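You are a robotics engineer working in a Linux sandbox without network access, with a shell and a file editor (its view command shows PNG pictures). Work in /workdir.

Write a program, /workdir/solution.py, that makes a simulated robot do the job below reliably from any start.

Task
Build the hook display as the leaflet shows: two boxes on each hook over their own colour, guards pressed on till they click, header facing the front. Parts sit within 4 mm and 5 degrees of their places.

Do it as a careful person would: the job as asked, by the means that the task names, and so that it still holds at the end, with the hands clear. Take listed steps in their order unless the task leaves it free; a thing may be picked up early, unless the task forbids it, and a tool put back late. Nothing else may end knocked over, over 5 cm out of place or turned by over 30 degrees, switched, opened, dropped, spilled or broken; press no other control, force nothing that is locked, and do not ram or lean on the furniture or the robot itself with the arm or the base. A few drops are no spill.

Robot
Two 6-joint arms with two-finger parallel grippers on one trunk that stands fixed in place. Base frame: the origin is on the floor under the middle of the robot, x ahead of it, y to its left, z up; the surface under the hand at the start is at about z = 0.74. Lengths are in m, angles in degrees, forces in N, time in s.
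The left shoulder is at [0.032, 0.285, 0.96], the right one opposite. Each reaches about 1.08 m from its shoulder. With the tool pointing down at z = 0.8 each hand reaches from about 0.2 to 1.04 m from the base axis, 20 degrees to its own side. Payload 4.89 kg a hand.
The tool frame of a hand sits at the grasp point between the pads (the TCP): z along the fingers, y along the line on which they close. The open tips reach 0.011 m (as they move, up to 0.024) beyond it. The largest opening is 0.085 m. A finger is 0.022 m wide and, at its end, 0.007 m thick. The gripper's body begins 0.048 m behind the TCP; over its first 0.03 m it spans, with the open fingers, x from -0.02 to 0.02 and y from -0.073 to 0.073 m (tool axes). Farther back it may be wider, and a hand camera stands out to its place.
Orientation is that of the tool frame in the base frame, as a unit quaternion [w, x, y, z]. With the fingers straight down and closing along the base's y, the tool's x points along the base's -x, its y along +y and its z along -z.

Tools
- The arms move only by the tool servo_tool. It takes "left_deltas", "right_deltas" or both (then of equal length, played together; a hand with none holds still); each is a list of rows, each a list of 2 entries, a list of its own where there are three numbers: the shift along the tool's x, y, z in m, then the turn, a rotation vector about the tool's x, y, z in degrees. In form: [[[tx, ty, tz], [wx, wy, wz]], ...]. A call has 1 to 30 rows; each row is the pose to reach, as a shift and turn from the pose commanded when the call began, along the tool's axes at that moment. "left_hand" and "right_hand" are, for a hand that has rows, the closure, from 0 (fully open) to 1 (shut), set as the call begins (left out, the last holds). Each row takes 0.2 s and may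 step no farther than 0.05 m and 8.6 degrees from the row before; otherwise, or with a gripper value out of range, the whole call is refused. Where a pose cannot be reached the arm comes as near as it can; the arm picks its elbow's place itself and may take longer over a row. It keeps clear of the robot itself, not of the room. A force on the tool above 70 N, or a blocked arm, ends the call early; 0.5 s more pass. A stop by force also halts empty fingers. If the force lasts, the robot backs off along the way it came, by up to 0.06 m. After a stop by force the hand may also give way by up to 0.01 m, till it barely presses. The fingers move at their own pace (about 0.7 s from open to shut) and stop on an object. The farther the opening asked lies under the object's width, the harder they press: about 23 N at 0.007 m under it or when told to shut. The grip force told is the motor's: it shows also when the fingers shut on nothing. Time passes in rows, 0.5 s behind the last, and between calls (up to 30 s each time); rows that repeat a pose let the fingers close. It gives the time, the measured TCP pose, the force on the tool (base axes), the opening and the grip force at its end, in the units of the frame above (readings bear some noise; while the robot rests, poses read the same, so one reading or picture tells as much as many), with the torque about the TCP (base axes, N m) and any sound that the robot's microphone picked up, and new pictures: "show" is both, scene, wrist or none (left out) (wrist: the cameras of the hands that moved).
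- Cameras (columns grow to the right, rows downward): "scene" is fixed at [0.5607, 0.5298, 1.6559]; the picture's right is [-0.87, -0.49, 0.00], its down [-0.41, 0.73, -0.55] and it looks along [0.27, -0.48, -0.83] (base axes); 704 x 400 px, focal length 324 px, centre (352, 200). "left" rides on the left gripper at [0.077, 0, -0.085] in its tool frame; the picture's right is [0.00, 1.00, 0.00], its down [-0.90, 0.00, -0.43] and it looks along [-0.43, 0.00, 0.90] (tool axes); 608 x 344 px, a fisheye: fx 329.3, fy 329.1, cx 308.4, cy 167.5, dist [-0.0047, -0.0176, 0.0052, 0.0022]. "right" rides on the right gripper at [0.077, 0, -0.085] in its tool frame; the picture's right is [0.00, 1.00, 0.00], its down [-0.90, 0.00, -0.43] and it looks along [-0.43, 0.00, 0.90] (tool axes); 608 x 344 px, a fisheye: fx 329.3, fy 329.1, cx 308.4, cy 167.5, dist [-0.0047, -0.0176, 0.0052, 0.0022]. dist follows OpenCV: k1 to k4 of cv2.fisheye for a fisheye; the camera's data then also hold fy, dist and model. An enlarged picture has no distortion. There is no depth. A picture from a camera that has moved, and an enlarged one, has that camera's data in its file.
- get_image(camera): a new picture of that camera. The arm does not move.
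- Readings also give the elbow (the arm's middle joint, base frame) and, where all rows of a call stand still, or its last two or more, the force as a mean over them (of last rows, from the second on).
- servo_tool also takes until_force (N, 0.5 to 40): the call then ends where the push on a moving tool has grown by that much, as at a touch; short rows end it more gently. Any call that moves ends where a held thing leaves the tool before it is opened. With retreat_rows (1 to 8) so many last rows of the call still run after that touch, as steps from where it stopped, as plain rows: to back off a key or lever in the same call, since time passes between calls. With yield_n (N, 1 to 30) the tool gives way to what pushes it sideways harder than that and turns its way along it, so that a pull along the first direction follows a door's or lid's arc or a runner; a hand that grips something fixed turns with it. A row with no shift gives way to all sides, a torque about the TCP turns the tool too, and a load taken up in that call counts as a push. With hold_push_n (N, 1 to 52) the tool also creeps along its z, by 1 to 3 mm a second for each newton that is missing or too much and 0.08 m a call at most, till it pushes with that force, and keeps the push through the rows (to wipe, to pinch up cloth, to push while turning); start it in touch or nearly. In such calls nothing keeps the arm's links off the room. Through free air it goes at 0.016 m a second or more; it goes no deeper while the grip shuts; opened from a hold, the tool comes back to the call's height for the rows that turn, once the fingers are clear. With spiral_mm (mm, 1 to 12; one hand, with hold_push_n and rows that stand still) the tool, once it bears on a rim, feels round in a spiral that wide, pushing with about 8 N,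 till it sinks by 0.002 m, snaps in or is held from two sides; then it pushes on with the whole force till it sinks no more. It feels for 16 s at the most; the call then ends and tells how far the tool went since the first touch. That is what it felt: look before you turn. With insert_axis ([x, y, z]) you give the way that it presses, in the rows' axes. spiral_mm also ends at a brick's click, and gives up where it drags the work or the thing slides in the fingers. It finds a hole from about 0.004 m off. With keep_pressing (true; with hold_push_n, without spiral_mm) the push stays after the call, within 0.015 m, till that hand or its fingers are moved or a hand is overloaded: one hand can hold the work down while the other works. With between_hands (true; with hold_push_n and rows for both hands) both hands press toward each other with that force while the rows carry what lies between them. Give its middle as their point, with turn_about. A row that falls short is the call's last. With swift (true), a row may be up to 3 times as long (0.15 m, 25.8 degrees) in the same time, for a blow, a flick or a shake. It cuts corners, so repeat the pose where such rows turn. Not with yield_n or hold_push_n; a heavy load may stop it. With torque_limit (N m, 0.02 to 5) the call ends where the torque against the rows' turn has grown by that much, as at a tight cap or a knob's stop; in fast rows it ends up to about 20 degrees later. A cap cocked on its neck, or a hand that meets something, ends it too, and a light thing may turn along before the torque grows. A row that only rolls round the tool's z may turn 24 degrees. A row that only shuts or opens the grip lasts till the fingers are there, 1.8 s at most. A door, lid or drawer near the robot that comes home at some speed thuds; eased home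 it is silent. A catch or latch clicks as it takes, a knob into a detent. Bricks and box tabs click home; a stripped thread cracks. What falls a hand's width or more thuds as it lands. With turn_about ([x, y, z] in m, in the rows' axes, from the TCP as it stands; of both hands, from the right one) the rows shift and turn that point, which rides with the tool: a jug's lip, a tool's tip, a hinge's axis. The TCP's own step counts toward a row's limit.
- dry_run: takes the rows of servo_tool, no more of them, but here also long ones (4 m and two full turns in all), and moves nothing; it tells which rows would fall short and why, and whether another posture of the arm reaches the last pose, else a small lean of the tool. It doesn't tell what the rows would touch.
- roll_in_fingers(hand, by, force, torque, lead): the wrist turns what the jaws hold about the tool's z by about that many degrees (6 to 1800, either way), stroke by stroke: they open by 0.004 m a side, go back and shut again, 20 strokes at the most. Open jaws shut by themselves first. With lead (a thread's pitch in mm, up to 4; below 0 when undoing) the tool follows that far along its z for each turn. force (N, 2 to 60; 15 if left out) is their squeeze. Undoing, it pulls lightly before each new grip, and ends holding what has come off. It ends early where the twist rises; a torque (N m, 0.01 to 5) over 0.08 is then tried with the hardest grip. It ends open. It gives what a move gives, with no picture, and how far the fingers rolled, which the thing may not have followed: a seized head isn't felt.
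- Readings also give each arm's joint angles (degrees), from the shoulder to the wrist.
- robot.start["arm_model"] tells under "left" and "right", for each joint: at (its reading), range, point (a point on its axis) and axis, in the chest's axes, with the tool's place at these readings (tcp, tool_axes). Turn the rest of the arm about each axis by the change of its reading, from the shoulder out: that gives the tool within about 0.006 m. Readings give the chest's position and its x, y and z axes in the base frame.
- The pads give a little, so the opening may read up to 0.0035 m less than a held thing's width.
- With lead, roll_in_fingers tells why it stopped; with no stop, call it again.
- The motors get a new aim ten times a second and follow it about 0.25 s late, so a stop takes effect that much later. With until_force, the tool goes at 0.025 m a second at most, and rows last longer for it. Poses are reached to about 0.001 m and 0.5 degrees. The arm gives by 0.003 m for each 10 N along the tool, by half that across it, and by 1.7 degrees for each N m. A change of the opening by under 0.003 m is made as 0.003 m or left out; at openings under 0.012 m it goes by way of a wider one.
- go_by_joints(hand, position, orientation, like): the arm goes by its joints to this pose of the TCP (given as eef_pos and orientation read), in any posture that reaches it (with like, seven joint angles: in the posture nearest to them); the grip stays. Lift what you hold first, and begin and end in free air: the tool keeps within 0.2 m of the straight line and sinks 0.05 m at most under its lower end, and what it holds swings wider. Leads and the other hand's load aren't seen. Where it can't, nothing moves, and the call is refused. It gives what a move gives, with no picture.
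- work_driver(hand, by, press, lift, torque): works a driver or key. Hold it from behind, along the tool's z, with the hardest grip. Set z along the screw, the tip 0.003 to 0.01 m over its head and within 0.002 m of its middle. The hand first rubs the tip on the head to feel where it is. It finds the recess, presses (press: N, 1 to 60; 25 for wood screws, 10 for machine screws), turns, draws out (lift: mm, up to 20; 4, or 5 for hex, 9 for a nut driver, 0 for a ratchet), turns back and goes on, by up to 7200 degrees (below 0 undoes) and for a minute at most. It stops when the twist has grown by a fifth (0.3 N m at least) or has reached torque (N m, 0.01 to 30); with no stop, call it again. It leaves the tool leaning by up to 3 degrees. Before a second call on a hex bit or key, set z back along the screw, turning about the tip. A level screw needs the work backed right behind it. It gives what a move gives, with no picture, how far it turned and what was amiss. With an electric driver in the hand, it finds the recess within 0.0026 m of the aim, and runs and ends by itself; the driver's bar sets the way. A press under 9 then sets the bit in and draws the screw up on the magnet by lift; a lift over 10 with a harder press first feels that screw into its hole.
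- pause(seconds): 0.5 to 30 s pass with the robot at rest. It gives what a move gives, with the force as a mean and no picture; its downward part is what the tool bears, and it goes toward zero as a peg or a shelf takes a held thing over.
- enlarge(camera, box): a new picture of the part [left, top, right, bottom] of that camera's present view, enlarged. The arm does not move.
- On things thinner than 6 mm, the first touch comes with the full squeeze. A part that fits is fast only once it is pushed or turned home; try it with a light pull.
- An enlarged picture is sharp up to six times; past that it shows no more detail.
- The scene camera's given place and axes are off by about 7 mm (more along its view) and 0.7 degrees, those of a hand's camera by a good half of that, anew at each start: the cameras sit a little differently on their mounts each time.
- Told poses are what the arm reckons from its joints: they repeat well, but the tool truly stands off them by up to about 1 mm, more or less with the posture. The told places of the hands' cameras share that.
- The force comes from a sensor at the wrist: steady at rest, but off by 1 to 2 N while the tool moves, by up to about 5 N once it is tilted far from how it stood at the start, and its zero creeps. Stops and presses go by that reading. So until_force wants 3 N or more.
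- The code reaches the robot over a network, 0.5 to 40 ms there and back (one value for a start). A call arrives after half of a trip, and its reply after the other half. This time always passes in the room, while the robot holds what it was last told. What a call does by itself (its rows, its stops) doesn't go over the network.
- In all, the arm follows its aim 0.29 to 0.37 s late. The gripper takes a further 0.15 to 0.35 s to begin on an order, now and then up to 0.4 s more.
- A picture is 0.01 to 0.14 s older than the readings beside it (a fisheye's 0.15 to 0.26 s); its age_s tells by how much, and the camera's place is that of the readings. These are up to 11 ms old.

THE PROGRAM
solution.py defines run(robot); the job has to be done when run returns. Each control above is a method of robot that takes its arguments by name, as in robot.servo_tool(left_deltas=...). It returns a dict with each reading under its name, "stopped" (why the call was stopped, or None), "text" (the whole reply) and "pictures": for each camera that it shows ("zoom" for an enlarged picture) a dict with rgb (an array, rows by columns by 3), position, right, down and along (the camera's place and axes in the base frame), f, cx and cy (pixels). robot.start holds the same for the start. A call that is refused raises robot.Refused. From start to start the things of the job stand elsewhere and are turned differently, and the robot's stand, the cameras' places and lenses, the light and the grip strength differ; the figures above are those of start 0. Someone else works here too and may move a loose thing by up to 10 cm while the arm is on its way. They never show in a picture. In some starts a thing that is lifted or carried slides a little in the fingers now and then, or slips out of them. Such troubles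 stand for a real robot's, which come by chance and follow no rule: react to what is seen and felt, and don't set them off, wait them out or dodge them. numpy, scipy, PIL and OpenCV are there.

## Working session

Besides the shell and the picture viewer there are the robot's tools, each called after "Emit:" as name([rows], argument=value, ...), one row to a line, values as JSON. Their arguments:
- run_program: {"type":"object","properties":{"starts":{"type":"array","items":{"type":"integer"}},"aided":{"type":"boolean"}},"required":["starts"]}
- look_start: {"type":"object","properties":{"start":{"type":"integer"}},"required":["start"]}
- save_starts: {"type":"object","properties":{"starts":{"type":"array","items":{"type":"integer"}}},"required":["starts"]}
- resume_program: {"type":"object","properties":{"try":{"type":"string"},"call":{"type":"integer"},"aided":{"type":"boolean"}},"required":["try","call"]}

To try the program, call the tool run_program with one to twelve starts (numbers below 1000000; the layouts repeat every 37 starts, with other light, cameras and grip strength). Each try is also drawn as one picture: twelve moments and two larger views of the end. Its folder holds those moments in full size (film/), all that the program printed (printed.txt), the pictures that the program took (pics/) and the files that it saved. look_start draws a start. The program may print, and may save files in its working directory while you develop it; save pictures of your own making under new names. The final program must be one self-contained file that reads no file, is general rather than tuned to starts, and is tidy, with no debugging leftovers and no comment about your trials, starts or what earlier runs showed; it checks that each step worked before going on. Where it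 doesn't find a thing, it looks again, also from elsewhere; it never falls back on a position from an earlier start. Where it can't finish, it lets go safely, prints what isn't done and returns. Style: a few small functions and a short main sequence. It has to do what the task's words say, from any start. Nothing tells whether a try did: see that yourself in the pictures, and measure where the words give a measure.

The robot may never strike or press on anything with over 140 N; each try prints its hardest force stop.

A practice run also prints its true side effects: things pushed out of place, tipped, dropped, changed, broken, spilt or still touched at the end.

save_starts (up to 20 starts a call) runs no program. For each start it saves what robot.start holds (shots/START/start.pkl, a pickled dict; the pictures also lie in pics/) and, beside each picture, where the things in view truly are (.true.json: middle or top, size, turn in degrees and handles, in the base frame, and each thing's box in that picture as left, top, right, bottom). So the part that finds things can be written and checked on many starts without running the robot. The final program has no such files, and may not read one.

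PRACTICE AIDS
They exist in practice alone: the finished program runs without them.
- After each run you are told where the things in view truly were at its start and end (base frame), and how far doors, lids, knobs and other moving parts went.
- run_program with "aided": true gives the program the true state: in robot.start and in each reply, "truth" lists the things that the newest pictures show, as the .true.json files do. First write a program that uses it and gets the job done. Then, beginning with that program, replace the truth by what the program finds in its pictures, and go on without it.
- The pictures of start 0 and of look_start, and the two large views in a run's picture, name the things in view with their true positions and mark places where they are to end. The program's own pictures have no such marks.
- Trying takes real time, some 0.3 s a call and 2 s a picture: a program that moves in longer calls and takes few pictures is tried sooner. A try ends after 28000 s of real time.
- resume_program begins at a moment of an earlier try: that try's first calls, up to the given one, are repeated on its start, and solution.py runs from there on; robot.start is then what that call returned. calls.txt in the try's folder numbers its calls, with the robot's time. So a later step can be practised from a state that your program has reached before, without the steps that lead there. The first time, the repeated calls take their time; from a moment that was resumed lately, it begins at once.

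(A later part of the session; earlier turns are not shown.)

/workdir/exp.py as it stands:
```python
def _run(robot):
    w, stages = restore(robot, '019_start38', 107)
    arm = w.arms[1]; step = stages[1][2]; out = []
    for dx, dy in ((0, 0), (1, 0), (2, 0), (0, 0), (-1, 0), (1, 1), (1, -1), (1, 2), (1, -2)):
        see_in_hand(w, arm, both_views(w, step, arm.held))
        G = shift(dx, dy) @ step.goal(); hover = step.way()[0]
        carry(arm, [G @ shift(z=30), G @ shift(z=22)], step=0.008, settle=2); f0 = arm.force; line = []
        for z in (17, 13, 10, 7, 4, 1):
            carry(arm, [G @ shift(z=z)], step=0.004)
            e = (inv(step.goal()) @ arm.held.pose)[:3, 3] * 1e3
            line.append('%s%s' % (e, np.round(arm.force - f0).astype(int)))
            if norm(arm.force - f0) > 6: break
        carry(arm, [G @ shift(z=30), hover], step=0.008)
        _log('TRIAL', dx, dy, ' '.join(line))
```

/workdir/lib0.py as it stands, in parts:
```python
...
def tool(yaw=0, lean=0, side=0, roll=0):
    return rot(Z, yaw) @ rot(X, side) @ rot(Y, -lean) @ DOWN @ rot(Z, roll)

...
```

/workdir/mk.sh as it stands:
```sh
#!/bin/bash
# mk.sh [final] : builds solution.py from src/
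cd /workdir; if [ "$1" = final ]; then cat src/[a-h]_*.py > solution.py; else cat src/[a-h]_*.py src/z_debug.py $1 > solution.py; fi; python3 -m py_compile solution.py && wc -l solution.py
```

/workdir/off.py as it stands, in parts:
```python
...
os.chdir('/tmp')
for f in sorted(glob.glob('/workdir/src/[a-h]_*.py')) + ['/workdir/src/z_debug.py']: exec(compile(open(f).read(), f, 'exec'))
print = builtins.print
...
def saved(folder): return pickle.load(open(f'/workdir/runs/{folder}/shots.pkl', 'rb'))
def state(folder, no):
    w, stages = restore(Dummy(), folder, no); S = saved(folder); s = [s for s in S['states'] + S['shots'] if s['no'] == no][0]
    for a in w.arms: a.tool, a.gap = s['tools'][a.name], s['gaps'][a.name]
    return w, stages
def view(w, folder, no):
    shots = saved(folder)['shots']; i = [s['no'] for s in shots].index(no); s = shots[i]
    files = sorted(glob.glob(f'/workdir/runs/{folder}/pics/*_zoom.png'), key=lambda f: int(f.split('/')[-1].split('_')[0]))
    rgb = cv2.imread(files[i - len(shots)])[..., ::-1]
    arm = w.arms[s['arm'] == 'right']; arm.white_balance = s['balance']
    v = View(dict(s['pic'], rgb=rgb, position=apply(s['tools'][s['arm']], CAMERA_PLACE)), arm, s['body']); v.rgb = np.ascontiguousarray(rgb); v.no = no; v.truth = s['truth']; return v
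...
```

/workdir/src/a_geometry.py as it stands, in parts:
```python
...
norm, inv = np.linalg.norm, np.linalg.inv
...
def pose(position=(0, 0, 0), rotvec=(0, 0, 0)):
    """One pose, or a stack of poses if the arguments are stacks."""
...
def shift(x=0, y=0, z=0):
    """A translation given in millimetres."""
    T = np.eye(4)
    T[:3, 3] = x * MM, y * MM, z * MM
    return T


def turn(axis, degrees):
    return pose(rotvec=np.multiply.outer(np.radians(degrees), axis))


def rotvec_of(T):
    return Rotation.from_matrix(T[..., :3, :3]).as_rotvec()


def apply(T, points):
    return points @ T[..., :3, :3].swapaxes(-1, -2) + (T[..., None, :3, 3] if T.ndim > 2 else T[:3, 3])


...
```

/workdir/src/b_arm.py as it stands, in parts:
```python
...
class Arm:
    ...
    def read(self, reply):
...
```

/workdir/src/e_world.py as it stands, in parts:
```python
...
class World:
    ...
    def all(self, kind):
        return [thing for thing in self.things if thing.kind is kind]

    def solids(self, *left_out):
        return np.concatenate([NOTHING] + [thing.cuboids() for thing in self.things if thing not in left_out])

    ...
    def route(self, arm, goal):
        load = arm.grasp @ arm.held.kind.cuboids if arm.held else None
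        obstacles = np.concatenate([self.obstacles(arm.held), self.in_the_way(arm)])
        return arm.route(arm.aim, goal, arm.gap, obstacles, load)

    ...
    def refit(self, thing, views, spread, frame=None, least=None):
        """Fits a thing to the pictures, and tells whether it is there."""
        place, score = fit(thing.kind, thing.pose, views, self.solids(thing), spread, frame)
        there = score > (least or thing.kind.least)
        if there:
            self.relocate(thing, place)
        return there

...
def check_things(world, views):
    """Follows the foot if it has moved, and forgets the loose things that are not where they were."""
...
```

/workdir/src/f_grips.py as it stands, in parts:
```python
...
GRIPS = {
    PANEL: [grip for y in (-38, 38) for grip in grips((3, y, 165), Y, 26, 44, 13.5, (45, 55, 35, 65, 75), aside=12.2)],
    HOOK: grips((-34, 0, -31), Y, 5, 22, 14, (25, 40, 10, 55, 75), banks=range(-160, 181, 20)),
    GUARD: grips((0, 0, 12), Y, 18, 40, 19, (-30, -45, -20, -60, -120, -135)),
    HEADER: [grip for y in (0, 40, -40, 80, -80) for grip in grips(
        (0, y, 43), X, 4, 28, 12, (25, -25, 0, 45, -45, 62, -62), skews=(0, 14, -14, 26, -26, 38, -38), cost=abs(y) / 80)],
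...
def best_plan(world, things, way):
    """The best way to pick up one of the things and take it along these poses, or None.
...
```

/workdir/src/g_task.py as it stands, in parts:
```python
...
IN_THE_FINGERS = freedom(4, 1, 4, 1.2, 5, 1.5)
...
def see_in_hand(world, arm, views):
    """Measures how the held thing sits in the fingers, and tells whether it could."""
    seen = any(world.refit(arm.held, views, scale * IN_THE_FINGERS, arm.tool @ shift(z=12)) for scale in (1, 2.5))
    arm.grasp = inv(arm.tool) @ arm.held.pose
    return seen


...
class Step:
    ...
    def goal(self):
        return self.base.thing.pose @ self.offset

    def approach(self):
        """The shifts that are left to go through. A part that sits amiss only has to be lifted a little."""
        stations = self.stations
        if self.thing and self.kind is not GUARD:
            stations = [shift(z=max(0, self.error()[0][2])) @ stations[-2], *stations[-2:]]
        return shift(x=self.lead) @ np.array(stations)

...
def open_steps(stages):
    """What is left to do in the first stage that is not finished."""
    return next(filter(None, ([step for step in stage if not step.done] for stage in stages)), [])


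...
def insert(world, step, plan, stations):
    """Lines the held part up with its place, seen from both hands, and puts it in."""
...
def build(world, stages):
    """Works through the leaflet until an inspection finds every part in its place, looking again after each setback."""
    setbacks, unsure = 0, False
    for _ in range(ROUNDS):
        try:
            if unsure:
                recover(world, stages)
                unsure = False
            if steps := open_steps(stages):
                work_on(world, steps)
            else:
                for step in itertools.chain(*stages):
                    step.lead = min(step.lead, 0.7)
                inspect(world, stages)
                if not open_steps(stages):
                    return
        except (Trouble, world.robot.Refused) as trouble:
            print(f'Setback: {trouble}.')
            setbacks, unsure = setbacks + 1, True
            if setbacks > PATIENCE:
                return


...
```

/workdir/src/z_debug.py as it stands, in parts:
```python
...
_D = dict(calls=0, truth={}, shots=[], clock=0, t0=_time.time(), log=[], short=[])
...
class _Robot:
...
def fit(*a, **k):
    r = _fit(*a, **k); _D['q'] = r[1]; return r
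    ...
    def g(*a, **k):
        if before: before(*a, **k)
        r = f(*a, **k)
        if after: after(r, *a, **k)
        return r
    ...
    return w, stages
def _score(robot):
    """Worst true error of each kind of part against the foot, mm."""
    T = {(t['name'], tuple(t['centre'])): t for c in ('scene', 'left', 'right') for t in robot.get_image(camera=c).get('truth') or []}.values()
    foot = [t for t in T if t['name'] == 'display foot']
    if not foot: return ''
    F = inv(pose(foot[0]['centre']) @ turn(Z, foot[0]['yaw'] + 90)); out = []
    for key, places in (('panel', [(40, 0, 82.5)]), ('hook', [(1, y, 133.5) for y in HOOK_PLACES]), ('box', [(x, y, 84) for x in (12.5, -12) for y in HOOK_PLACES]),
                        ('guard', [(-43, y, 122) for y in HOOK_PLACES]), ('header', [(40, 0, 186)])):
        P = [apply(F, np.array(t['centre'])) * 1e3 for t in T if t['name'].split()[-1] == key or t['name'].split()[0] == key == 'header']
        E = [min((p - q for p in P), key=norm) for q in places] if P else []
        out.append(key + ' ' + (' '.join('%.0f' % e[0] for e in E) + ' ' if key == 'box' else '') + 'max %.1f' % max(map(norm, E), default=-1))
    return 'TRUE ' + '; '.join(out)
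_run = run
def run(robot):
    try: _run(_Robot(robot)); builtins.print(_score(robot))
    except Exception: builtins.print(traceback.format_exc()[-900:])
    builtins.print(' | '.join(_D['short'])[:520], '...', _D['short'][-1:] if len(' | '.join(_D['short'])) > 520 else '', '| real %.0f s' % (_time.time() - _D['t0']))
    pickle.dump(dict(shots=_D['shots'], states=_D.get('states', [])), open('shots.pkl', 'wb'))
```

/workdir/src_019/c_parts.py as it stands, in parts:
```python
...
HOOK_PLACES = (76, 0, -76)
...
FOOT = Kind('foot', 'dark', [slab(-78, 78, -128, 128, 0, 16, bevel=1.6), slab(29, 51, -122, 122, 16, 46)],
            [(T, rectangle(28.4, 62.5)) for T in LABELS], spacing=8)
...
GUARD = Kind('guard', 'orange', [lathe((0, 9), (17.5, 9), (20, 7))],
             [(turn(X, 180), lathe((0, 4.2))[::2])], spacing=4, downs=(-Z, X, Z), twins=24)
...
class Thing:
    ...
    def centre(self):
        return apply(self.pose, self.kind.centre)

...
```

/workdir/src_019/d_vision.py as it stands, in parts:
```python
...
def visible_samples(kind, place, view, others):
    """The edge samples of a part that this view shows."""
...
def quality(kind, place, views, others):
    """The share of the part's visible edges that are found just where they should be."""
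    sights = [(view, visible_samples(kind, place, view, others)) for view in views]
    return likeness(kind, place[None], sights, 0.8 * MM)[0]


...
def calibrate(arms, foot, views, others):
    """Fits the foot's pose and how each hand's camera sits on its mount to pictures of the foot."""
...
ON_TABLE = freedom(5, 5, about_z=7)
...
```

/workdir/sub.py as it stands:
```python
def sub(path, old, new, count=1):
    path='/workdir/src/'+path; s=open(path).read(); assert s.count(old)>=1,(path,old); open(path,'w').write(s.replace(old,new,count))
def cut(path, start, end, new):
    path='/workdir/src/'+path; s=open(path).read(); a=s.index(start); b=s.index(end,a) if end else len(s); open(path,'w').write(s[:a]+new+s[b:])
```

```bash
cd /workdir && cat > /tmp/t.py <<'E'
exec(open('/workdir/off.py').read())
np.set_printoptions(precision=1,suppress=True,linewidth=200)
# foot re-finding after it was dragged; guard in hand with the camera's place from the tool
F='019_start10'; w,st=state(F,137); V=[view(w,F,n) for n in (124,126,128,132,135,137)]
t=time.time(); foot=w.all(FOOT)[0]; print(foot.centre()*1e3, fit(FOOT,foot.pose,V,w.solids(foot),ON_TABLE)[1]); check_things(w,V); print(foot.centre()*1e3, quality(FOOT,foot.pose,V,w.solids(foot)), [t for t in V[-1].truth+V[0].truth if t['name']=='display foot'][0]['centre'], time.time()-t)
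F='019_start45'; w,st=state(F,300); V=[view(w,F,n) for n in (288,290,292,296,298,300)]; foot=w.all(FOOT)[0]; print('q foot',fit(FOOT,foot.pose,V,w.solids(foot),ON_TABLE)[1])
for F in ('019_start45','019_start43','019_start41','019_start44'):
    S=saved(F)['shots']; w0,_=state(F,S[12]['no'])
    V=[view(w0,F,s['no']) for s in S[1:13]]; calibrate(w0.arms,w0.all(FOOT)[0],V,w0.solids(w0.all(FOOT)[0]))
    for i,s in enumerate(S):
        h=s['arms']['right']['held']
        if s['arm']=='right' and h is not None and s['things'][h][0]=='guard' and S[i-1]['no']==s['no']-1 and s['no']<720:
            w,st=state(F,s['no']); a=w.arms[1]
            for x,y in zip(w.arms,w0.arms): x.mount_error=y.mount_error
            V=[view(w,F,n) for n in (s['no']-1,s['no'])]; g=a.held
            p,q=fit(GUARD,g.pose,V,w.solids(g),IN_THE_FINGERS,a.tool@shift(z=12))
            print(F[-2:],s['no'],'q %.2f'%q,[(len(visible_samples(GUARD,p,v,w.solids(g))),round(float(quality(GUARD,p,[v],w.solids(g))),2)) for v in V],(inv(a.tool)@p-a.grasp)[:3,3]*1e3,np.degrees(rotvec_of(inv(a.tool)@p@inv(a.grasp))))
E
python3 /tmp/t.py
```

```text
[ 845.8 -103.2  763. ] 0.43560455459577563
[ 846.9 -150.5  763. ] 0.8835668563842773 [0.848, -0.15, 0.763] 9.305814504623413
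q foot 0.9296077505482252
45 361 q 0.41 [(17, 0.76), (20, 0.05)] [-2.2 -0.5 -2.2] [ 0.1 -0.8  0.1]
45 407 q 0.37 [(18, 0.73), (21, 0.0)] [-0.9 -0.7 -0.3] [ 0.2 -1.   0.1]
45 481 q 0.53 [(16, 0.66), (23, 0.37)] [ 1.9 -0.6 -3.2] [-0.1  2.5  0.3]
45 525 q 0.56 [(17, 0.75), (20, 0.31)] [-2.7 -0.6 -2.9] [ 0.1 -1.4  0. ]
45 552 q 0.65 [(19, 0.83), (21, 0.4)] [-2.2 -0.3 -2.8] [ 0.  -0.4  0. ]
45 580 q 0.55 [(16, 0.68), (22, 0.38)] [-2.  -0.2 -3.4] [ 0.  -0.5 -0.1]
45 704 q 0.43 [(22, 0.44), (23, 0.38)] [-2.4 -0.5  1.6] [ 0.1 -1.  -0. ]
43 262 q 0.54 [(19, 0.79), (21, 0.25)] [-0.   0.4  1.1] [-0.2  0.5 -0.3]
43 290 q 0.59 [(20, 0.77), (22, 0.36)] [-0.5 -1.3  0.2] [ 0.5 -0.9  0.1]
43 318 q 0.50 [(19, 0.73), (26, 0.27)] [-0.6  0.4  0. ] [-0.1  0.5 -0.1]
41 246 q 0.43 [(20, 0.83), (26, 0.07)] [ 0.9 -0.4  1. ] [0.3 0.3 0.4]
41 273 q 0.48 [(20, 0.77), (26, 0.19)] [ 0.7 -0.4  0.9] [0.3 0.2 0.1]
41 301 q 0.45 [(20, 0.81), (26, 0.12)] [ 0.5 -0.4  1.6] [ 0.3 -0.3  0.3]
41 455 q 0.59 [(20, 0.78), (18, 0.29)] [1.4 1.4 2.3] [-0.3 -0.2 -0.1]
44 277 q 0.41 [(20, 0.7), (24, 0.12)] [-0.2 -0.6  1.3] [ 0.  -0.6 -0. ]
44 305 q 0.64 [(20, 0.78), (24, 0.45)] [-0.2 -0.5  0.3] [ 0.3 -0.2  0.1]
```

```bash
cd /workdir && cat > /tmp/e.py <<'E'
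import sys; sys.path.insert(0,'/workdir')
from sub import *
T='g_task.py'
sub(T,"""    seen = any(world.refit(arm.held, views, scale * IN_THE_FINGERS, arm.tool @ shift(z=12)) for scale in (1, 2.5))
""","""    seen = any(world.refit(arm.held, views, scale * IN_THE_FINGERS, arm.tool @ shift(z=12), least)
               for scale, least in ((1, None), (2.5, None), (1, 0.3)))
""")
sub(T,"step.lead = min(step.lead, 0.7)","step.lead = 0.0")
cut('z_debug.py',"def _score(robot):","_run = run",'''def _score(robot):
    """Worst true error of each kind of part against the foot, mm."""
    T = {(t['name'], tuple(t['centre'])): t for c in ('scene', 'left', 'right') for t in robot.get_image(camera=c).get('truth') or []}.values()
    foot = [t for t in T if t['name'] == 'display foot'] or [t for s in _D['shots'] for t in s['truth'] or [] if t['name'] == 'display foot'][-1:]
    if not foot: return ''
    if not any(t['name'] == 'header sign' for t in T): T = _D['last']
    F = inv(pose(foot[0]['centre']) @ turn(Z, foot[0]['yaw'] + 90)); out = []
    for key, places in (('panel', [(40, 0, 82.5)]), ('hook', [(1, y, 133.5) for y in HOOK_PLACES]), ('box', [(x, y, 84) for x in (12.5, -12) for y in HOOK_PLACES]),
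                        ('guard', [(-43, y, 122) for y in HOOK_PLACES]), ('header', [(40, 0, 186)])):
        P = [apply(F, np.array(t['centre'])) * 1e3 for t in T if t['name'].split()[-1] == key or t['name'].split()[0] == key == 'header']
        E = [min((p - q for p in P), key=norm) for q in places] if P else []
        out.append(key + ' ' + (' '.join('%.0f' % e[0] for e in E) + ' ' if key == 'box' else '') + '%.1f' % max(map(norm, E), default=-1))
    return 'TRUE ' + '; '.join(out)
''')
sub('z_debug.py',"[:520], '...'","[:400], '...'")
sub('z_debug.py',"> 520 else","> 400 else")
E
python3 /tmp/e.py && ./mk.sh && cat > /tmp/t.py <<'E'
exec(open('/workdir/off.py').read())
F='019_start44'; w,st=state(F,320); a=w.arms[1]; r=w.route(a,a.home); print(r and len(r))
VERBOSE=True
F='019_start38'
for no in (35,55,144,236,320,351):
    w,st=state(F,no); steps=open_steps(st); step=steps[0]
    things=[step.thing] if step.thing else [t for t in w.all(step.kind) if not t.on_display]
    way=[*(step.goal()@step.approach()[:-1]),step.goal()@shift(x=step.lead)]; t=time.time(); p=best_plan(w,things,way)
    print(no,step.name,p and (round(p.cost,1),p.arm.name,GRIPS[step.kind].index(p.grip)),round(time.time()-t,1))
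E
python3 /tmp/t.py
```

```text
1698 solution.py
24
35 panel (np.float64(0.5), 'right', 0) 0.0
55 hook over teal (np.float64(1.4), 'right', 8) 0.1
144 rear yellow box (np.float64(2.5), 'left', 0) 0.1
236 guard over teal (np.float64(1.7), 'right', 0) 3.5
320 header (np.float64(2.7), 'left', 350) 0.3
351 rear teal box (np.float64(4.1), 'right', 30) 0.2
```

```bash
cd /workdir && ls && wc -l src/*.py && ./mk.sh && python3 -c "import ast;ast.parse(open('solution.py').read())" && wc -l solution.py
```

```text
__pycache__
bias.py
creep.py
dev.py
exp.py
exp2.py
fake.py
lib0.py
meas.py
mk.sh
mont.py
off.py
pics
plan_dev.py
restore.py
runs
shots
solution.py
src
src_015
src_019
start0
sub.py
v
  115 src/a_geometry.py
  219 src/b_arm.py
  132 src/c_parts.py
  276 src/d_vision.py
  292 src/e_world.py
  149 src/f_grips.py
  392 src/g_task.py
  123 src/z_debug.py
 1698 total
1698 solution.py
1698 solution.py
```

```bash
cd /workdir && cat src/a_geometry.py src/b_arm.py src/c_parts.py
```

```text
"""Builds the hook display: panel, hooks, boxes, guards and header, in the leaflet's order.

Poses are 4x4 matrices in metres. A cuboid is the 4x4 matrix that maps the cube [-1, 1]^3 onto it.
Each part's own frame has x pointing to the back of the finished display, y to the left and z up.
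"""
import collections
import dataclasses
import functools
import itertools

import cv2
import numpy as np
from scipy.optimize import least_squares
from scipy.spatial import ConvexHull
from scipy.spatial.transform import Rotation

X, Y, Z = np.eye(3)
MM = 0.001
TABLE = 0.74
norm, inv = np.linalg.norm, np.linalg.inv


class Trouble(Exception):
    """A step did not work."""


# ---------------------------------------------------------------- geometry

def pose(position=(0, 0, 0), rotvec=(0, 0, 0)):
    """One pose, or a stack of poses if the arguments are stacks."""
    position, rotvec = np.broadcast_arrays(np.asarray(position, float), np.asarray(rotvec, float))
    T = np.tile(np.eye(4), position.shape[:-1] + (1, 1))
    T[..., :3, :3] = Rotation.from_rotvec(rotvec.copy()).as_matrix()
    T[..., :3, 3] = position
    return T


def shift(x=0, y=0, z=0):
    """A translation given in millimetres."""
    T = np.eye(4)
    T[:3, 3] = x * MM, y * MM, z * MM
    return T


def turn(axis, degrees):
    return pose(rotvec=np.multiply.outer(np.radians(degrees), axis))


def rotvec_of(T):
    return Rotation.from_matrix(T[..., :3, :3]).as_rotvec()


def apply(T, points):
    return points @ T[..., :3, :3].swapaxes(-1, -2) + (T[..., None, :3, 3] if T.ndim > 2 else T[:3, 3])


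def unit(v):
    return v / (norm(v, axis=-1, keepdims=True) + 1e-12)


def apart(A, B):
    """Distance in metres and angle in degrees between two poses."""
    return norm(A[:3, 3] - B[:3, 3]), np.degrees(norm(rotvec_of(inv(A) @ B)))


def between(A, B, share):
    """Poses on the straight way from A to B."""
    share = np.asarray(share, float)[..., None]
    T = A @ pose(rotvec=share * rotvec_of(inv(A) @ B))
    T[..., :3, 3] = A[:3, 3] + share * (B[:3, 3] - A[:3, 3])
    return T


def block(x0, x1, y0, y1, z0, z1):
    """A cuboid given by its limits in millimetres."""
    half = np.abs([x1 - x0, y1 - y0, z1 - z0]) * MM / 2
    return shift((x0 + x1) / 2, (y0 + y1) / 2, (z0 + z1) / 2) @ np.diag([*half, 1])


def bar(p, q, across, half_across, half_thick, overhang=0.0):
    """A cuboid that runs from p to q."""
    along = unit(q - p)
    third = along[[1, 2, 0]] * across[[2, 0, 1]] - along[[2, 0, 1]] * across[[1, 2, 0]]
    T = np.eye(4)
    T[:3] = np.array([along * (norm(q - p) / 2 + overhang), across * half_across, third * half_thick, (p + q) / 2]).T
    return T


def corners(cuboids):
    return apply(np.reshape(cuboids, (-1, 4, 4)), np.array(list(itertools.product((-1.0, 1.0), repeat=3)))).reshape(-1, 3)


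def clearance(a, b, enough=0.03):
    """The least gap between two stacks of cuboids, by separating axes; negative where they overlap."""
    offset = b[None, :, :3, 3] - a[:, None, :3, 3]
    extent = np.abs(a[:, None, :3, :3]).sum(-1) + np.abs(b[:, :3, :3]).sum(-1)
    i, j = np.nonzero((np.abs(offset) - extent).max(-1) < enough)
    if not len(i):
        return enough
    A, B = a[i, :3, :3], b[j, :3, :3]
    u, v = unit(A.swapaxes(1, 2)), unit(B.swapaxes(1, 2))
    axes = np.concatenate([u, v, np.cross(u[:, :, None], v[:, None]).reshape(-1, 9, 3)], 1)
    axes = np.where(norm(axes, axis=-1, keepdims=True) < 1e-4, u[:, :1], unit(axes))
    gaps = np.abs(axes @ offset[i, j, :, None])[..., 0] - np.abs(axes @ A).sum(-1) - np.abs(axes @ B).sum(-1)
    return min(enough, gaps.max(1).min())


def behind(eye, points, cuboids):
    """For each cuboid and each point, whether the cuboid hides the point from the eye."""
    local = inv(cuboids)
    start = apply(local, eye[None])
    ray = apply(local, points) - start + 1e-12
    near, far = (-np.sign(ray) - start) / ray, (np.sign(ray) - start) / ray
    inside = np.minimum(far.min(-1), 1) - np.maximum(near.max(-1), 0)
    return inside * norm(points - eye, axis=1) > 1.2 * MM

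# ---------------------------------------------------------------- the arms

UPPER_ARM, FOREARM, WRIST_ASIDE, WRIST_LINK, HAND_LENGTH = 0.425, 0.392, 0.134, 0.1, 0.242
WIDEST = 0.085
CAMERA_PLACE = np.array([0.077, 0, -0.085])
POINT_DOWN = np.diag([-1.0, 1.0, -1.0, 1.0])
RISES = (0, 0.03, 0.07, 0.12, 0.18, 0.25, 0.33)
MIRROR = np.diag([1.0, -1.0, 1.0, 1.0])
HAND_BODY = np.array([block(-17, 17, -21, 21, -75, -51), block(-22, 22, -44, 44, -105, -72),
                      block(-39, 39, -39, 39, -165, -100), block(-60, -35, -19, 19, -132, -86),
                      shift(84, 0, -103) @ turn(Y, -25.5) @ block(-19, 19, -20, 20, -19, 19),
                      block(38, 75, -8, 8, -136, -108), block(-46, 46, -46, 46, -305, -165)])


def fingertip(gap):
    """How far the fingers reach beyond the TCP at this opening."""
    return np.interp(gap / MM, [0, 26, 50, 60, 66, 85], [24, 23.8, 20.9, 18.8, 17.2, 11]) * MM


@functools.lru_cache(64)
def hand_cuboids(gap):
    half, tip = gap / MM / 2, fingertip(gap) / MM
    root, knuckle = np.array([0, half + 7, tip - 44]) * MM, np.array([0, half + 30, tip - 50]) * MM
    finger = np.array([block(-11, 11, half, half + 7.5, tip - 38, tip - 2), block(-8, 8, half, half + 7.5, tip - 4, tip),
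                       block(-9, 9, half + 7, half + 13.5, tip - 45, tip - 6),
                       bar(root, knuckle, X, 0.015, 0.007), bar(root, np.array([0, 0.013, -0.082]), X, 0.02, 0.006),
                       bar(knuckle, np.array([0, 0.058 + 0.1 * gap, -0.067 - 0.3 * gap]), X, 0.017, 0.008, 0.007)])
    return np.concatenate([finger, MIRROR @ finger, HAND_BODY])


def camera_pose(picture):
    """The pose whose axes are a picture's right, down and along."""
    T = np.eye(4)
    T[:3] = np.array([picture[key] for key in ('right', 'down', 'along', 'position')]).T
    return T


class Arm:
    """One arm: its kinematics, its shape, its camera and its moves."""

    def __init__(self, robot, name):
        self.robot, self.name, self.other = robot, name, None
        self.side = 1 if name == 'left' else -1
        self.base = np.array([0.06, 0.42 * self.side, 0.96])
        self.home = pose([0.5, 0.4 * self.side, 1.1]) @ POINT_DOWN
        self.grip = self.held = self.grasp = self.held_gap = self.taken_from = None
        self.read(robot.start)
        self.aim = self.tool
        self.lens = robot.start['pictures'][name]
        self.mount = pose(CAMERA_PLACE, rotvec_of(inv(self.tool) @ camera_pose(self.lens)))
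        self.mount_error, self.white_balance = np.zeros(6), None

    def joints(self, T, reserve=0):
        """Azimuth, shoulder, elbow, hand pitch, hand yaw and roll for a tool pose.

        None if it is out of reach, or leaves a joint less than reserve degrees from its limit.
        """
        wrist = T[:3, 3] - HAND_LENGTH * T[:3, 2] - self.base
        radius = np.hypot(wrist[0], wrist[1])
        if radius < 0.23 + 0.005 * reserve:
            return None
        azimuth = np.arctan2(wrist[1], wrist[0]) + self.side * np.arcsin(WRIST_ASIDE / radius)
        c, s = np.cos(azimuth), np.sin(azimuth)
        x, _, z = (np.array([[c, s, 0], [-s, c, 0], [0, 0, 1]]) @ T[:3, :3]).T
        pitch, yaw = np.arctan2(-z[0], -z[2]), np.arccos(np.clip(-self.side * z[1], -1, 1))
        out = c * wrist[0] + s * wrist[1] - WRIST_LINK * np.cos(pitch)
        up = wrist[2] + WRIST_LINK * np.sin(pitch)
        bend = (out ** 2 + up ** 2 - UPPER_ARM ** 2 - FOREARM ** 2) / (2 * UPPER_ARM * FOREARM)
        elbow = np.arccos(np.clip(bend, -1, 1))
        shoulder = np.arctan2(out, up) - np.arctan2(FOREARM * np.sin(elbow), UPPER_ARM + FOREARM * bend)
        link = np.array([np.cos(pitch), 0, -np.sin(pitch)])
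        roll = np.arctan2(self.side * link @ np.cross(x, z), -link @ x)
        angles = np.degrees([elbow, shoulder + elbow - pitch, yaw, roll, pitch])
        if np.any(angles - reserve < [12, -24, 13, -174, -114]) or np.any(angles + reserve > [152, 254, 164, 174, 114]):
            return None
        return np.array([azimuth, shoulder, elbow, pitch, yaw, roll])

    def skeleton(self, q):
        """The arm's sideways axis and its joints' places, from the elbow to the wrist."""
        azimuth, shoulder, elbow, pitch = q[:4]
        out = np.array([np.cos(azimuth), np.sin(azimuth), 0])
        inward = self.side * np.array([out[1], -out[0], 0])
        a = self.base + UPPER_ARM * (np.sin(shoulder) * out + np.cos(shoulder) * Z)
        b = a + FOREARM * (np.sin(shoulder + elbow) * out + np.cos(shoulder + elbow) * Z)
        c = b + WRIST_ASIDE * inward
        return inward, a, b, c, c + WRIST_LINK * (np.cos(pitch) * out - np.sin(pitch) * Z)

    def tool_at(self, q):
        azimuth, _, _, pitch, yaw, roll = np.degrees(q)
        T = turn(Z, azimuth) @ turn(Y, pitch) @ turn(X, self.side * (yaw - 90)) @ POINT_DOWN @ turn(Z, -self.side * roll)
        T[:3, 3] = self.skeleton(q)[-1] + HAND_LENGTH * T[:3, 2]
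        return T

    def links(self, q):
        """Upper arm, forearm and the two wrist housings as cuboids."""
        inward, a, b, c, d = self.skeleton(q)
        return np.array([bar(self.base + 0.138 * inward, a + 0.138 * inward, inward, 0.07, 0.06, 0.06),
                         bar(a, b, inward, 0.062, 0.05, 0.048),
                         bar(b, c, unit(d - c), 0.048, 0.048), bar(c, d, inward, 0.048, 0.048, 0.05)])

    def body(self):
        """The arm and its hand as they stand now."""
        hand = self.tool @ hand_cuboids(round(self.gap, 3))
        q = self.joints(self.tool)
        return hand if q is None else np.concatenate([hand, self.links(q)])

    def read(self, reply):
        rotation = Rotation.from_quat(np.roll(reply[self.name + '_orientation'], -1))
        self.tool = pose(reply[self.name + '_eef_pos'], rotation.as_rotvec())
        self.force = np.array(reply[self.name + '_ft_force'], float)
        self.gap = float(reply[self.name + '_finger_gap'])
        self.heard = reply['text'].partition('heard:')[2]
        if self.held:
            self.held.pose = self.tool @ self.grasp

    def servo(self, poses, gap=None, **options):
        """Goes through up to 30 poses; returns why it was stopped, or None."""
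        steps = inv(self.aim) @ np.array(poses)
        options[self.name + '_deltas'] = np.stack([steps[:, :3, 3], np.degrees(rotvec_of(steps))], 1).tolist()
        if gap is not None:
            options[self.name + '_hand'] = float(np.clip(1 - gap / WIDEST, 0, 1))
        force_before = self.force
        reply = self.robot.servo_tool(**options)
        self.read(reply)
        self.other.read(reply)
        distance, angle = apart(poses[-1], self.tool)
        stopped = reply['stopped'] or ('fell short' if distance > 0.02 or angle > 5 else None)
        touching = norm(self.force - force_before) > 3 or norm(self.force) > 7
        self.aim = self.tool if stopped else poses[-1] if touching else between(poses[-1], self.tool, 0.5)
        if self.held and (self.gap < self.held_gap - 2 * MM or 'left the tool' in str(stopped)):
            thing, self.held = self.held, None
            thing.dropped = True
            raise Trouble(f'the {thing.kind.name} slipped out of the fingers')
        return stopped

    def follow(self, waypoints, step=0.04, settle=1, **options):
        """Goes along straight lines through the waypoints, at most one step a row, and settles."""
        rows, last = [], self.aim
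        for T in waypoints:
            distance, angle = apart(last, T)
            count = int(np.ceil(max(distance / step, angle / 7.5) - 1e-6))
            rows += list(between(last, T, np.arange(1, count + 1) / count)) if count else []
            last = T
        rows += [last] * settle
        for first in range(0, len(rows), 30):
            stopped = self.servo(rows[first:first + 30], **options)
            if stopped:
                return stopped
        return None

    def go(self, waypoints, step=0.04):
        """Follows waypoints through free air and comes to rest."""
        if stopped := self.follow(waypoints, step, settle=2):
            raise Trouble(f'the {self.name} arm was stopped: {stopped}')

    def set_gap(self, gap):
        self.servo([self.aim], gap)

    def room(self, T, gap, obstacles, load=None, reserve=4):
        """The clearance that the arm, its hand and its load have at a tool pose; negative where it cannot be."""
        q = self.joints(T, reserve)
        if q is None:
            return -np.inf
        hand, links = T @ hand_cuboids(round(gap, 3)), self.links(q)
        carried = hand[:-1] if load is None else np.concatenate([hand[:-1], T @ load])
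        return min(clearance(carried, obstacles), clearance(np.concatenate([hand[-1:], links]), obstacles) - 0.008,
                   2 * clearance(carried, links[:2]))

    def room_along(self, waypoints, gap, obstacles, load=None):
        """The least clearance on the straight lines through the waypoints."""
        least = self.room(waypoints[0], gap, obstacles, load)
        for A, B in zip(waypoints, waypoints[1:]):
            if least < 0:
                break
            count = int(norm(A[:3, 3] - B[:3, 3]) / 0.018) + 1
            for T in between(A, B, np.arange(1, count + 1) / count):
                least = min(least, self.room(T, gap, obstacles, load))
        return least

    def swing(self, A, B, straight):
        """Poses from A to B that turn the hand by its joints, with the TCP on a straight line if asked."""
        qa, qb = self.joints(A), self.joints(B)
        if qa is None or qb is None:
            return None
        count = int(max(apart(A, B)[0] / 0.03, norm(np.degrees(qb - qa)[[0, 3, 4, 5]]) / 6.5)) + 1
        share = np.arange(1, count + 1) / count
        poses = np.array([self.tool_at(qa + s * (qb - qa)) for s in share])
        if straight:
            poses[:, :3, 3] = between(A, B, share)[:, :3, 3]
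        return list(poses)

    def route(self, start, goal, gap, obstacles, load=None, margin=0.016):
        """The lowest free way from start to goal as a list of poses, or None. It may rise and draw in at both ends."""
        ends = [(T[:3, 3], self.room(T, gap, obstacles, load, 0)) for T in (start, goal)]
        if ends[0][1] < -0.01 or ends[1][1] < -0.003:
            return None

        def free(T):
            wanted = min(margin, *(room + 0.2 * norm(T[:3, 3] - p) for p, room in ends)) - 0.002
            return self.room(T, gap, obstacles, load, 0) >= max(wanted, -0.01)

        def passable(poses):
            return (poses and all(map(free, poses[::4])) and all(map(free, poses))
                    and np.abs(np.diff([self.joints(T) for T in poses], axis=0)).max(initial=0) < 0.45)

        @functools.cache
        def escapes(end, up):
            T = (start, goal)[end]
            share = np.linspace(0, 1, 2 + int(up / 0.025))[:, None]
            inward = unit((self.base - T[:3, 3]) * [1, 1, 0])
            ways = (list(pose(share * up * Z + share ** 2 * back * inward) @ T) for back in (0, 0.02, 0.04, 0.08, 0.14, 0.2))
            return list(itertools.islice(filter(passable, ways), 2))

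        for rises in sorted(itertools.product(RISES, repeat=2), key=sum):
            for out, home, straight in itertools.product(escapes(0, rises[0]), escapes(1, rises[1]), (True, False)):
                if passable(across := self.swing(out[-1], home[-1], straight)):
                    return out + across + home[::-1]
        return self.route(start, goal, gap, obstacles, load, margin / 2) if margin > 0.005 else None

# ---------------------------------------------------------------- the parts

def slab(*limits, bevel=0):
    """The corners of a cuboid given in millimetres, with its edges bevelled if asked."""
    insets = bevel * np.kron(1 - np.eye(3), [1, -1]) if bevel else np.zeros((1, 6))
    return corners([block(*(limits + inset)) for inset in insets])


def lathe(*rings):
    """A round solid about z from (height, radius) rings in millimetres."""
    angles = np.radians(np.arange(10, 360, 20))
    return np.array([(r * np.cos(a), r * np.sin(a), z) for z, r in rings for a in angles]) * MM


def rectangle(width, height):
    return np.array([(-width, -height, 0), (width, -height, 0), (width, height, 0), (-width, height, 0)]) * MM / 2


class Kind:
    """The shape of a part: convex solids for collisions, and points along its edges for finding it in pictures.

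    marks are printed or cut outlines, each a pose whose z is the face's normal and a polygon in that pose.
    downs are the directions that can point down when it lies on the table; twins is its symmetry about z.
    least is the share of its edges that pictures must show for it to count as seen.
    """

    def __init__(self, name, colour, solids, marks=(), spacing=6, downs=(-Z,), twins=1, least=0.45):
        self.name, self.colour, self.spacing, self.least = name, colour, spacing * MM, least
        self.twins = turn(Z, np.arange(twins) * 360 / twins)
        self.cuboids = np.array([block(*np.stack([s.min(0), s.max(0)], 1).ravel() / MM) for s in solids])
        self.hull = ConvexHull(np.concatenate(solids))
        self.centre = (self.hull.min_bound + self.hull.max_bound) / 2
        self.postures = [self.standing(down) for down in downs]
        edges = [edge + (part,) for part, solid in enumerate(solids) for edge in self.edges_of(solid)]
        for T, polygon in marks:
            outline = apply(T, polygon)
            edges += [(a, b, T[:3, 2], T[:3, 2], True, -1) for a, b in zip(outline, np.roll(outline, 1, 0))]
        samples = [(a + (b - a) * (k + 0.5) / count, unit(b - a), (m, n), sharp, part) for a, b, m, n, sharp, part in edges
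                   for count in [max(1, int(norm(b - a) / self.spacing))] for k in range(count)]
        samples = [s for s in samples if not self.covered(s[0], s[2], s[4])]
        order = np.random.default_rng(0).permutation(len(samples))
        self.points, self.tangents, self.normals, self.sharp, self.part = (np.array(c)[order] for c in zip(*samples))

    @staticmethod
    def edges_of(solid):
        hull = ConvexHull(solid)
        for i, (face, neighbours) in enumerate(zip(hull.simplices, hull.neighbors)):
            for k, j in enumerate(neighbours):
                m, n = hull.equations[[i, j], :3]
                if i < j and m @ n < 0.999:
                    yield (*solid[np.delete(face, k)], m, n, m @ n < 0.6)

    def covered(self, point, normals, part):
        """Whether another solid of this part joins on at an edge point."""
        probes = point + 0.3 * MM * np.array([normals[0] - normals[1] / 2, normals[1] - normals[0] / 2])
        inside = np.abs(apply(inv(self.cuboids), probes)).max(-1).min(-1) < 1
        return part >= 0 and np.delete(inside, part).any()

    def showing(self, eye, samples):
        """Which edge samples are outlines or creases for an eye, or a stack of eyes, in the part's frame."""
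        normals = self.normals[samples]
        first, second = (eye @ n.T > (n * self.points[samples]).sum(-1) for n in (normals[:, 0], normals[:, 1]))
        return (first != second) | (first & second & self.sharp[samples])

    def standing(self, down):
        """The pose in which the part lies on the plane z = 0 with about this direction pointing down."""
        face = self.hull.equations[np.argmax(self.hull.equations[:, :3] @ down)]
        axis = np.cross(face[:3], -Z)
        T = pose(rotvec=unit(axis if norm(axis) > 1e-6 else Y) * np.arccos(np.clip(-face[2], -1, 1)))
        T[:3, 3] = -apply(T, self.centre) * [1, 1, 0] - face[3] * Z
        return T


def on_faces(half_thickness, y, z):
    """Poses for marks on a part's front and back face; their x is the part's y or -y, their y is up."""
    return [turn(Z, a) @ shift(half_thickness, y, z) @ turn(Z, 90) @ turn(X, 90) for a in (0, 180)]


def box_kind(colour):
    hole = np.array([(-7, 0, 0), (7, 0, 0), (7, 7, 0), (0, 13.5, 0), (-7, 7, 0)]) * MM
    tab = np.concatenate([slab(-1.25, 1.25, -22, 22, 70, 90), slab(-1.25, 1.25, -18, 18, 70, 94)])
    return Kind(colour + ' box', colour, [slab(-11, 11, -25, 25, 0, 70), tab],
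                [(T, rectangle(42.5, 25.5)) for T in on_faces(11, 0, 51.2)] + [(T, hole) for T in on_faces(1.25, 0, 75)],
                downs=(-Z, X, Y), twins=2)


HOOK_PLACES = (76, 0, -76)
LABELS = [shift(-58.2, y, 16.7) for y in HOOK_PLACES]
ROD_TIP = np.array([-84.5, 0, -31]) * MM
BOXES = {colour: box_kind(colour) for colour in ('teal', 'yellow', 'red')}
FOOT = Kind('foot', 'dark', [slab(-78, 78, -128, 128, 0, 16, bevel=1.6), slab(29, 51, -122, 122, 16, 46)],
            [(T, rectangle(28.4, 62.5)) for T in LABELS], spacing=8)
PANEL = Kind('panel', 'any', [slab(-3, 3, -114, 114, 0, 157)]
             + [slab(-3, 3, s * a, s * b, 157, 165) for s in (1, -1) for a, b in ((10.7, 65.3), (86.7, 114))]
             + [slab(-3, 3, s * 25, s * 51, 165, 179) for s in (1, -1)],
             [(T, rectangle(3.6, 3.6)) for column in range(12) for row in range(7)
              for T in on_faces(3, 18.43 * (column - 5.5), 145.4 - 18 * row)], downs=(X,), twins=2)
HOOK = Kind('hook', 'any', [slab(-6.5, -3.5, -10, 10, -39, -3), slab(-6.5, 6.5, -10, 10, -3, 0), slab(3.5, 6.5, -10, 10, -22, -3),
                            apply(shift(z=-31) @ turn(Y, -90), lathe((6.5, 2.5), (82, 2.5), (84.5, 1)))],
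            spacing=4, downs=(-Z, Y, -Y, Z - 0.3 * X, X), least=0.55)
GUARD = Kind('guard', 'orange', [lathe((0, 9), (17.5, 9), (20, 7))],
             [(turn(X, 180), lathe((0, 4.2))[::2])], spacing=4, downs=(-Z, X, Z), twins=24)
HEADER = Kind('header', 'blue', [slab(-9, 9, -110, 110, 0, 18),
                                 np.concatenate([slab(-2, 2, -110, 110, 18, 50), slab(-2, 2, -104, 104, 18, 56)])],
              spacing=8, downs=(-Z, X + 0.2 * Z), twins=2)
HOLDER = Kind('panel holder', 'wood', [slab(-30, 30, -125, 125, 0, 26)], spacing=8, twins=2, least=0.5)
REST = Kind('hook rest', 'wood', [slab(-29, 29, -75, 75, 0, 8), slab(8, 14, -75, 75, 8, 56)])
LEAFLET = Kind('leaflet', 'any', [slab(0, 3, -210, 210, 0, 297)], spacing=12)


class Thing:
    """A part and where it is believed to be."""

    def __init__(self, kind, place):
        self.kind, self.pose = kind, place
        self.on_display = self.dropped = False

    def cuboids(self):
        return self.pose @ self.kind.cuboids

    def centre(self):
        return apply(self.pose, self.kind.centre)

    def centred(self):
        """The part's own axes at its centre."""
        return self.pose @ pose(self.kind.centre)

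    def outline(self):
        """A few points spread over the part's edges."""
        return apply(self.pose, self.kind.points[self.kind.part >= 0][:40])
```

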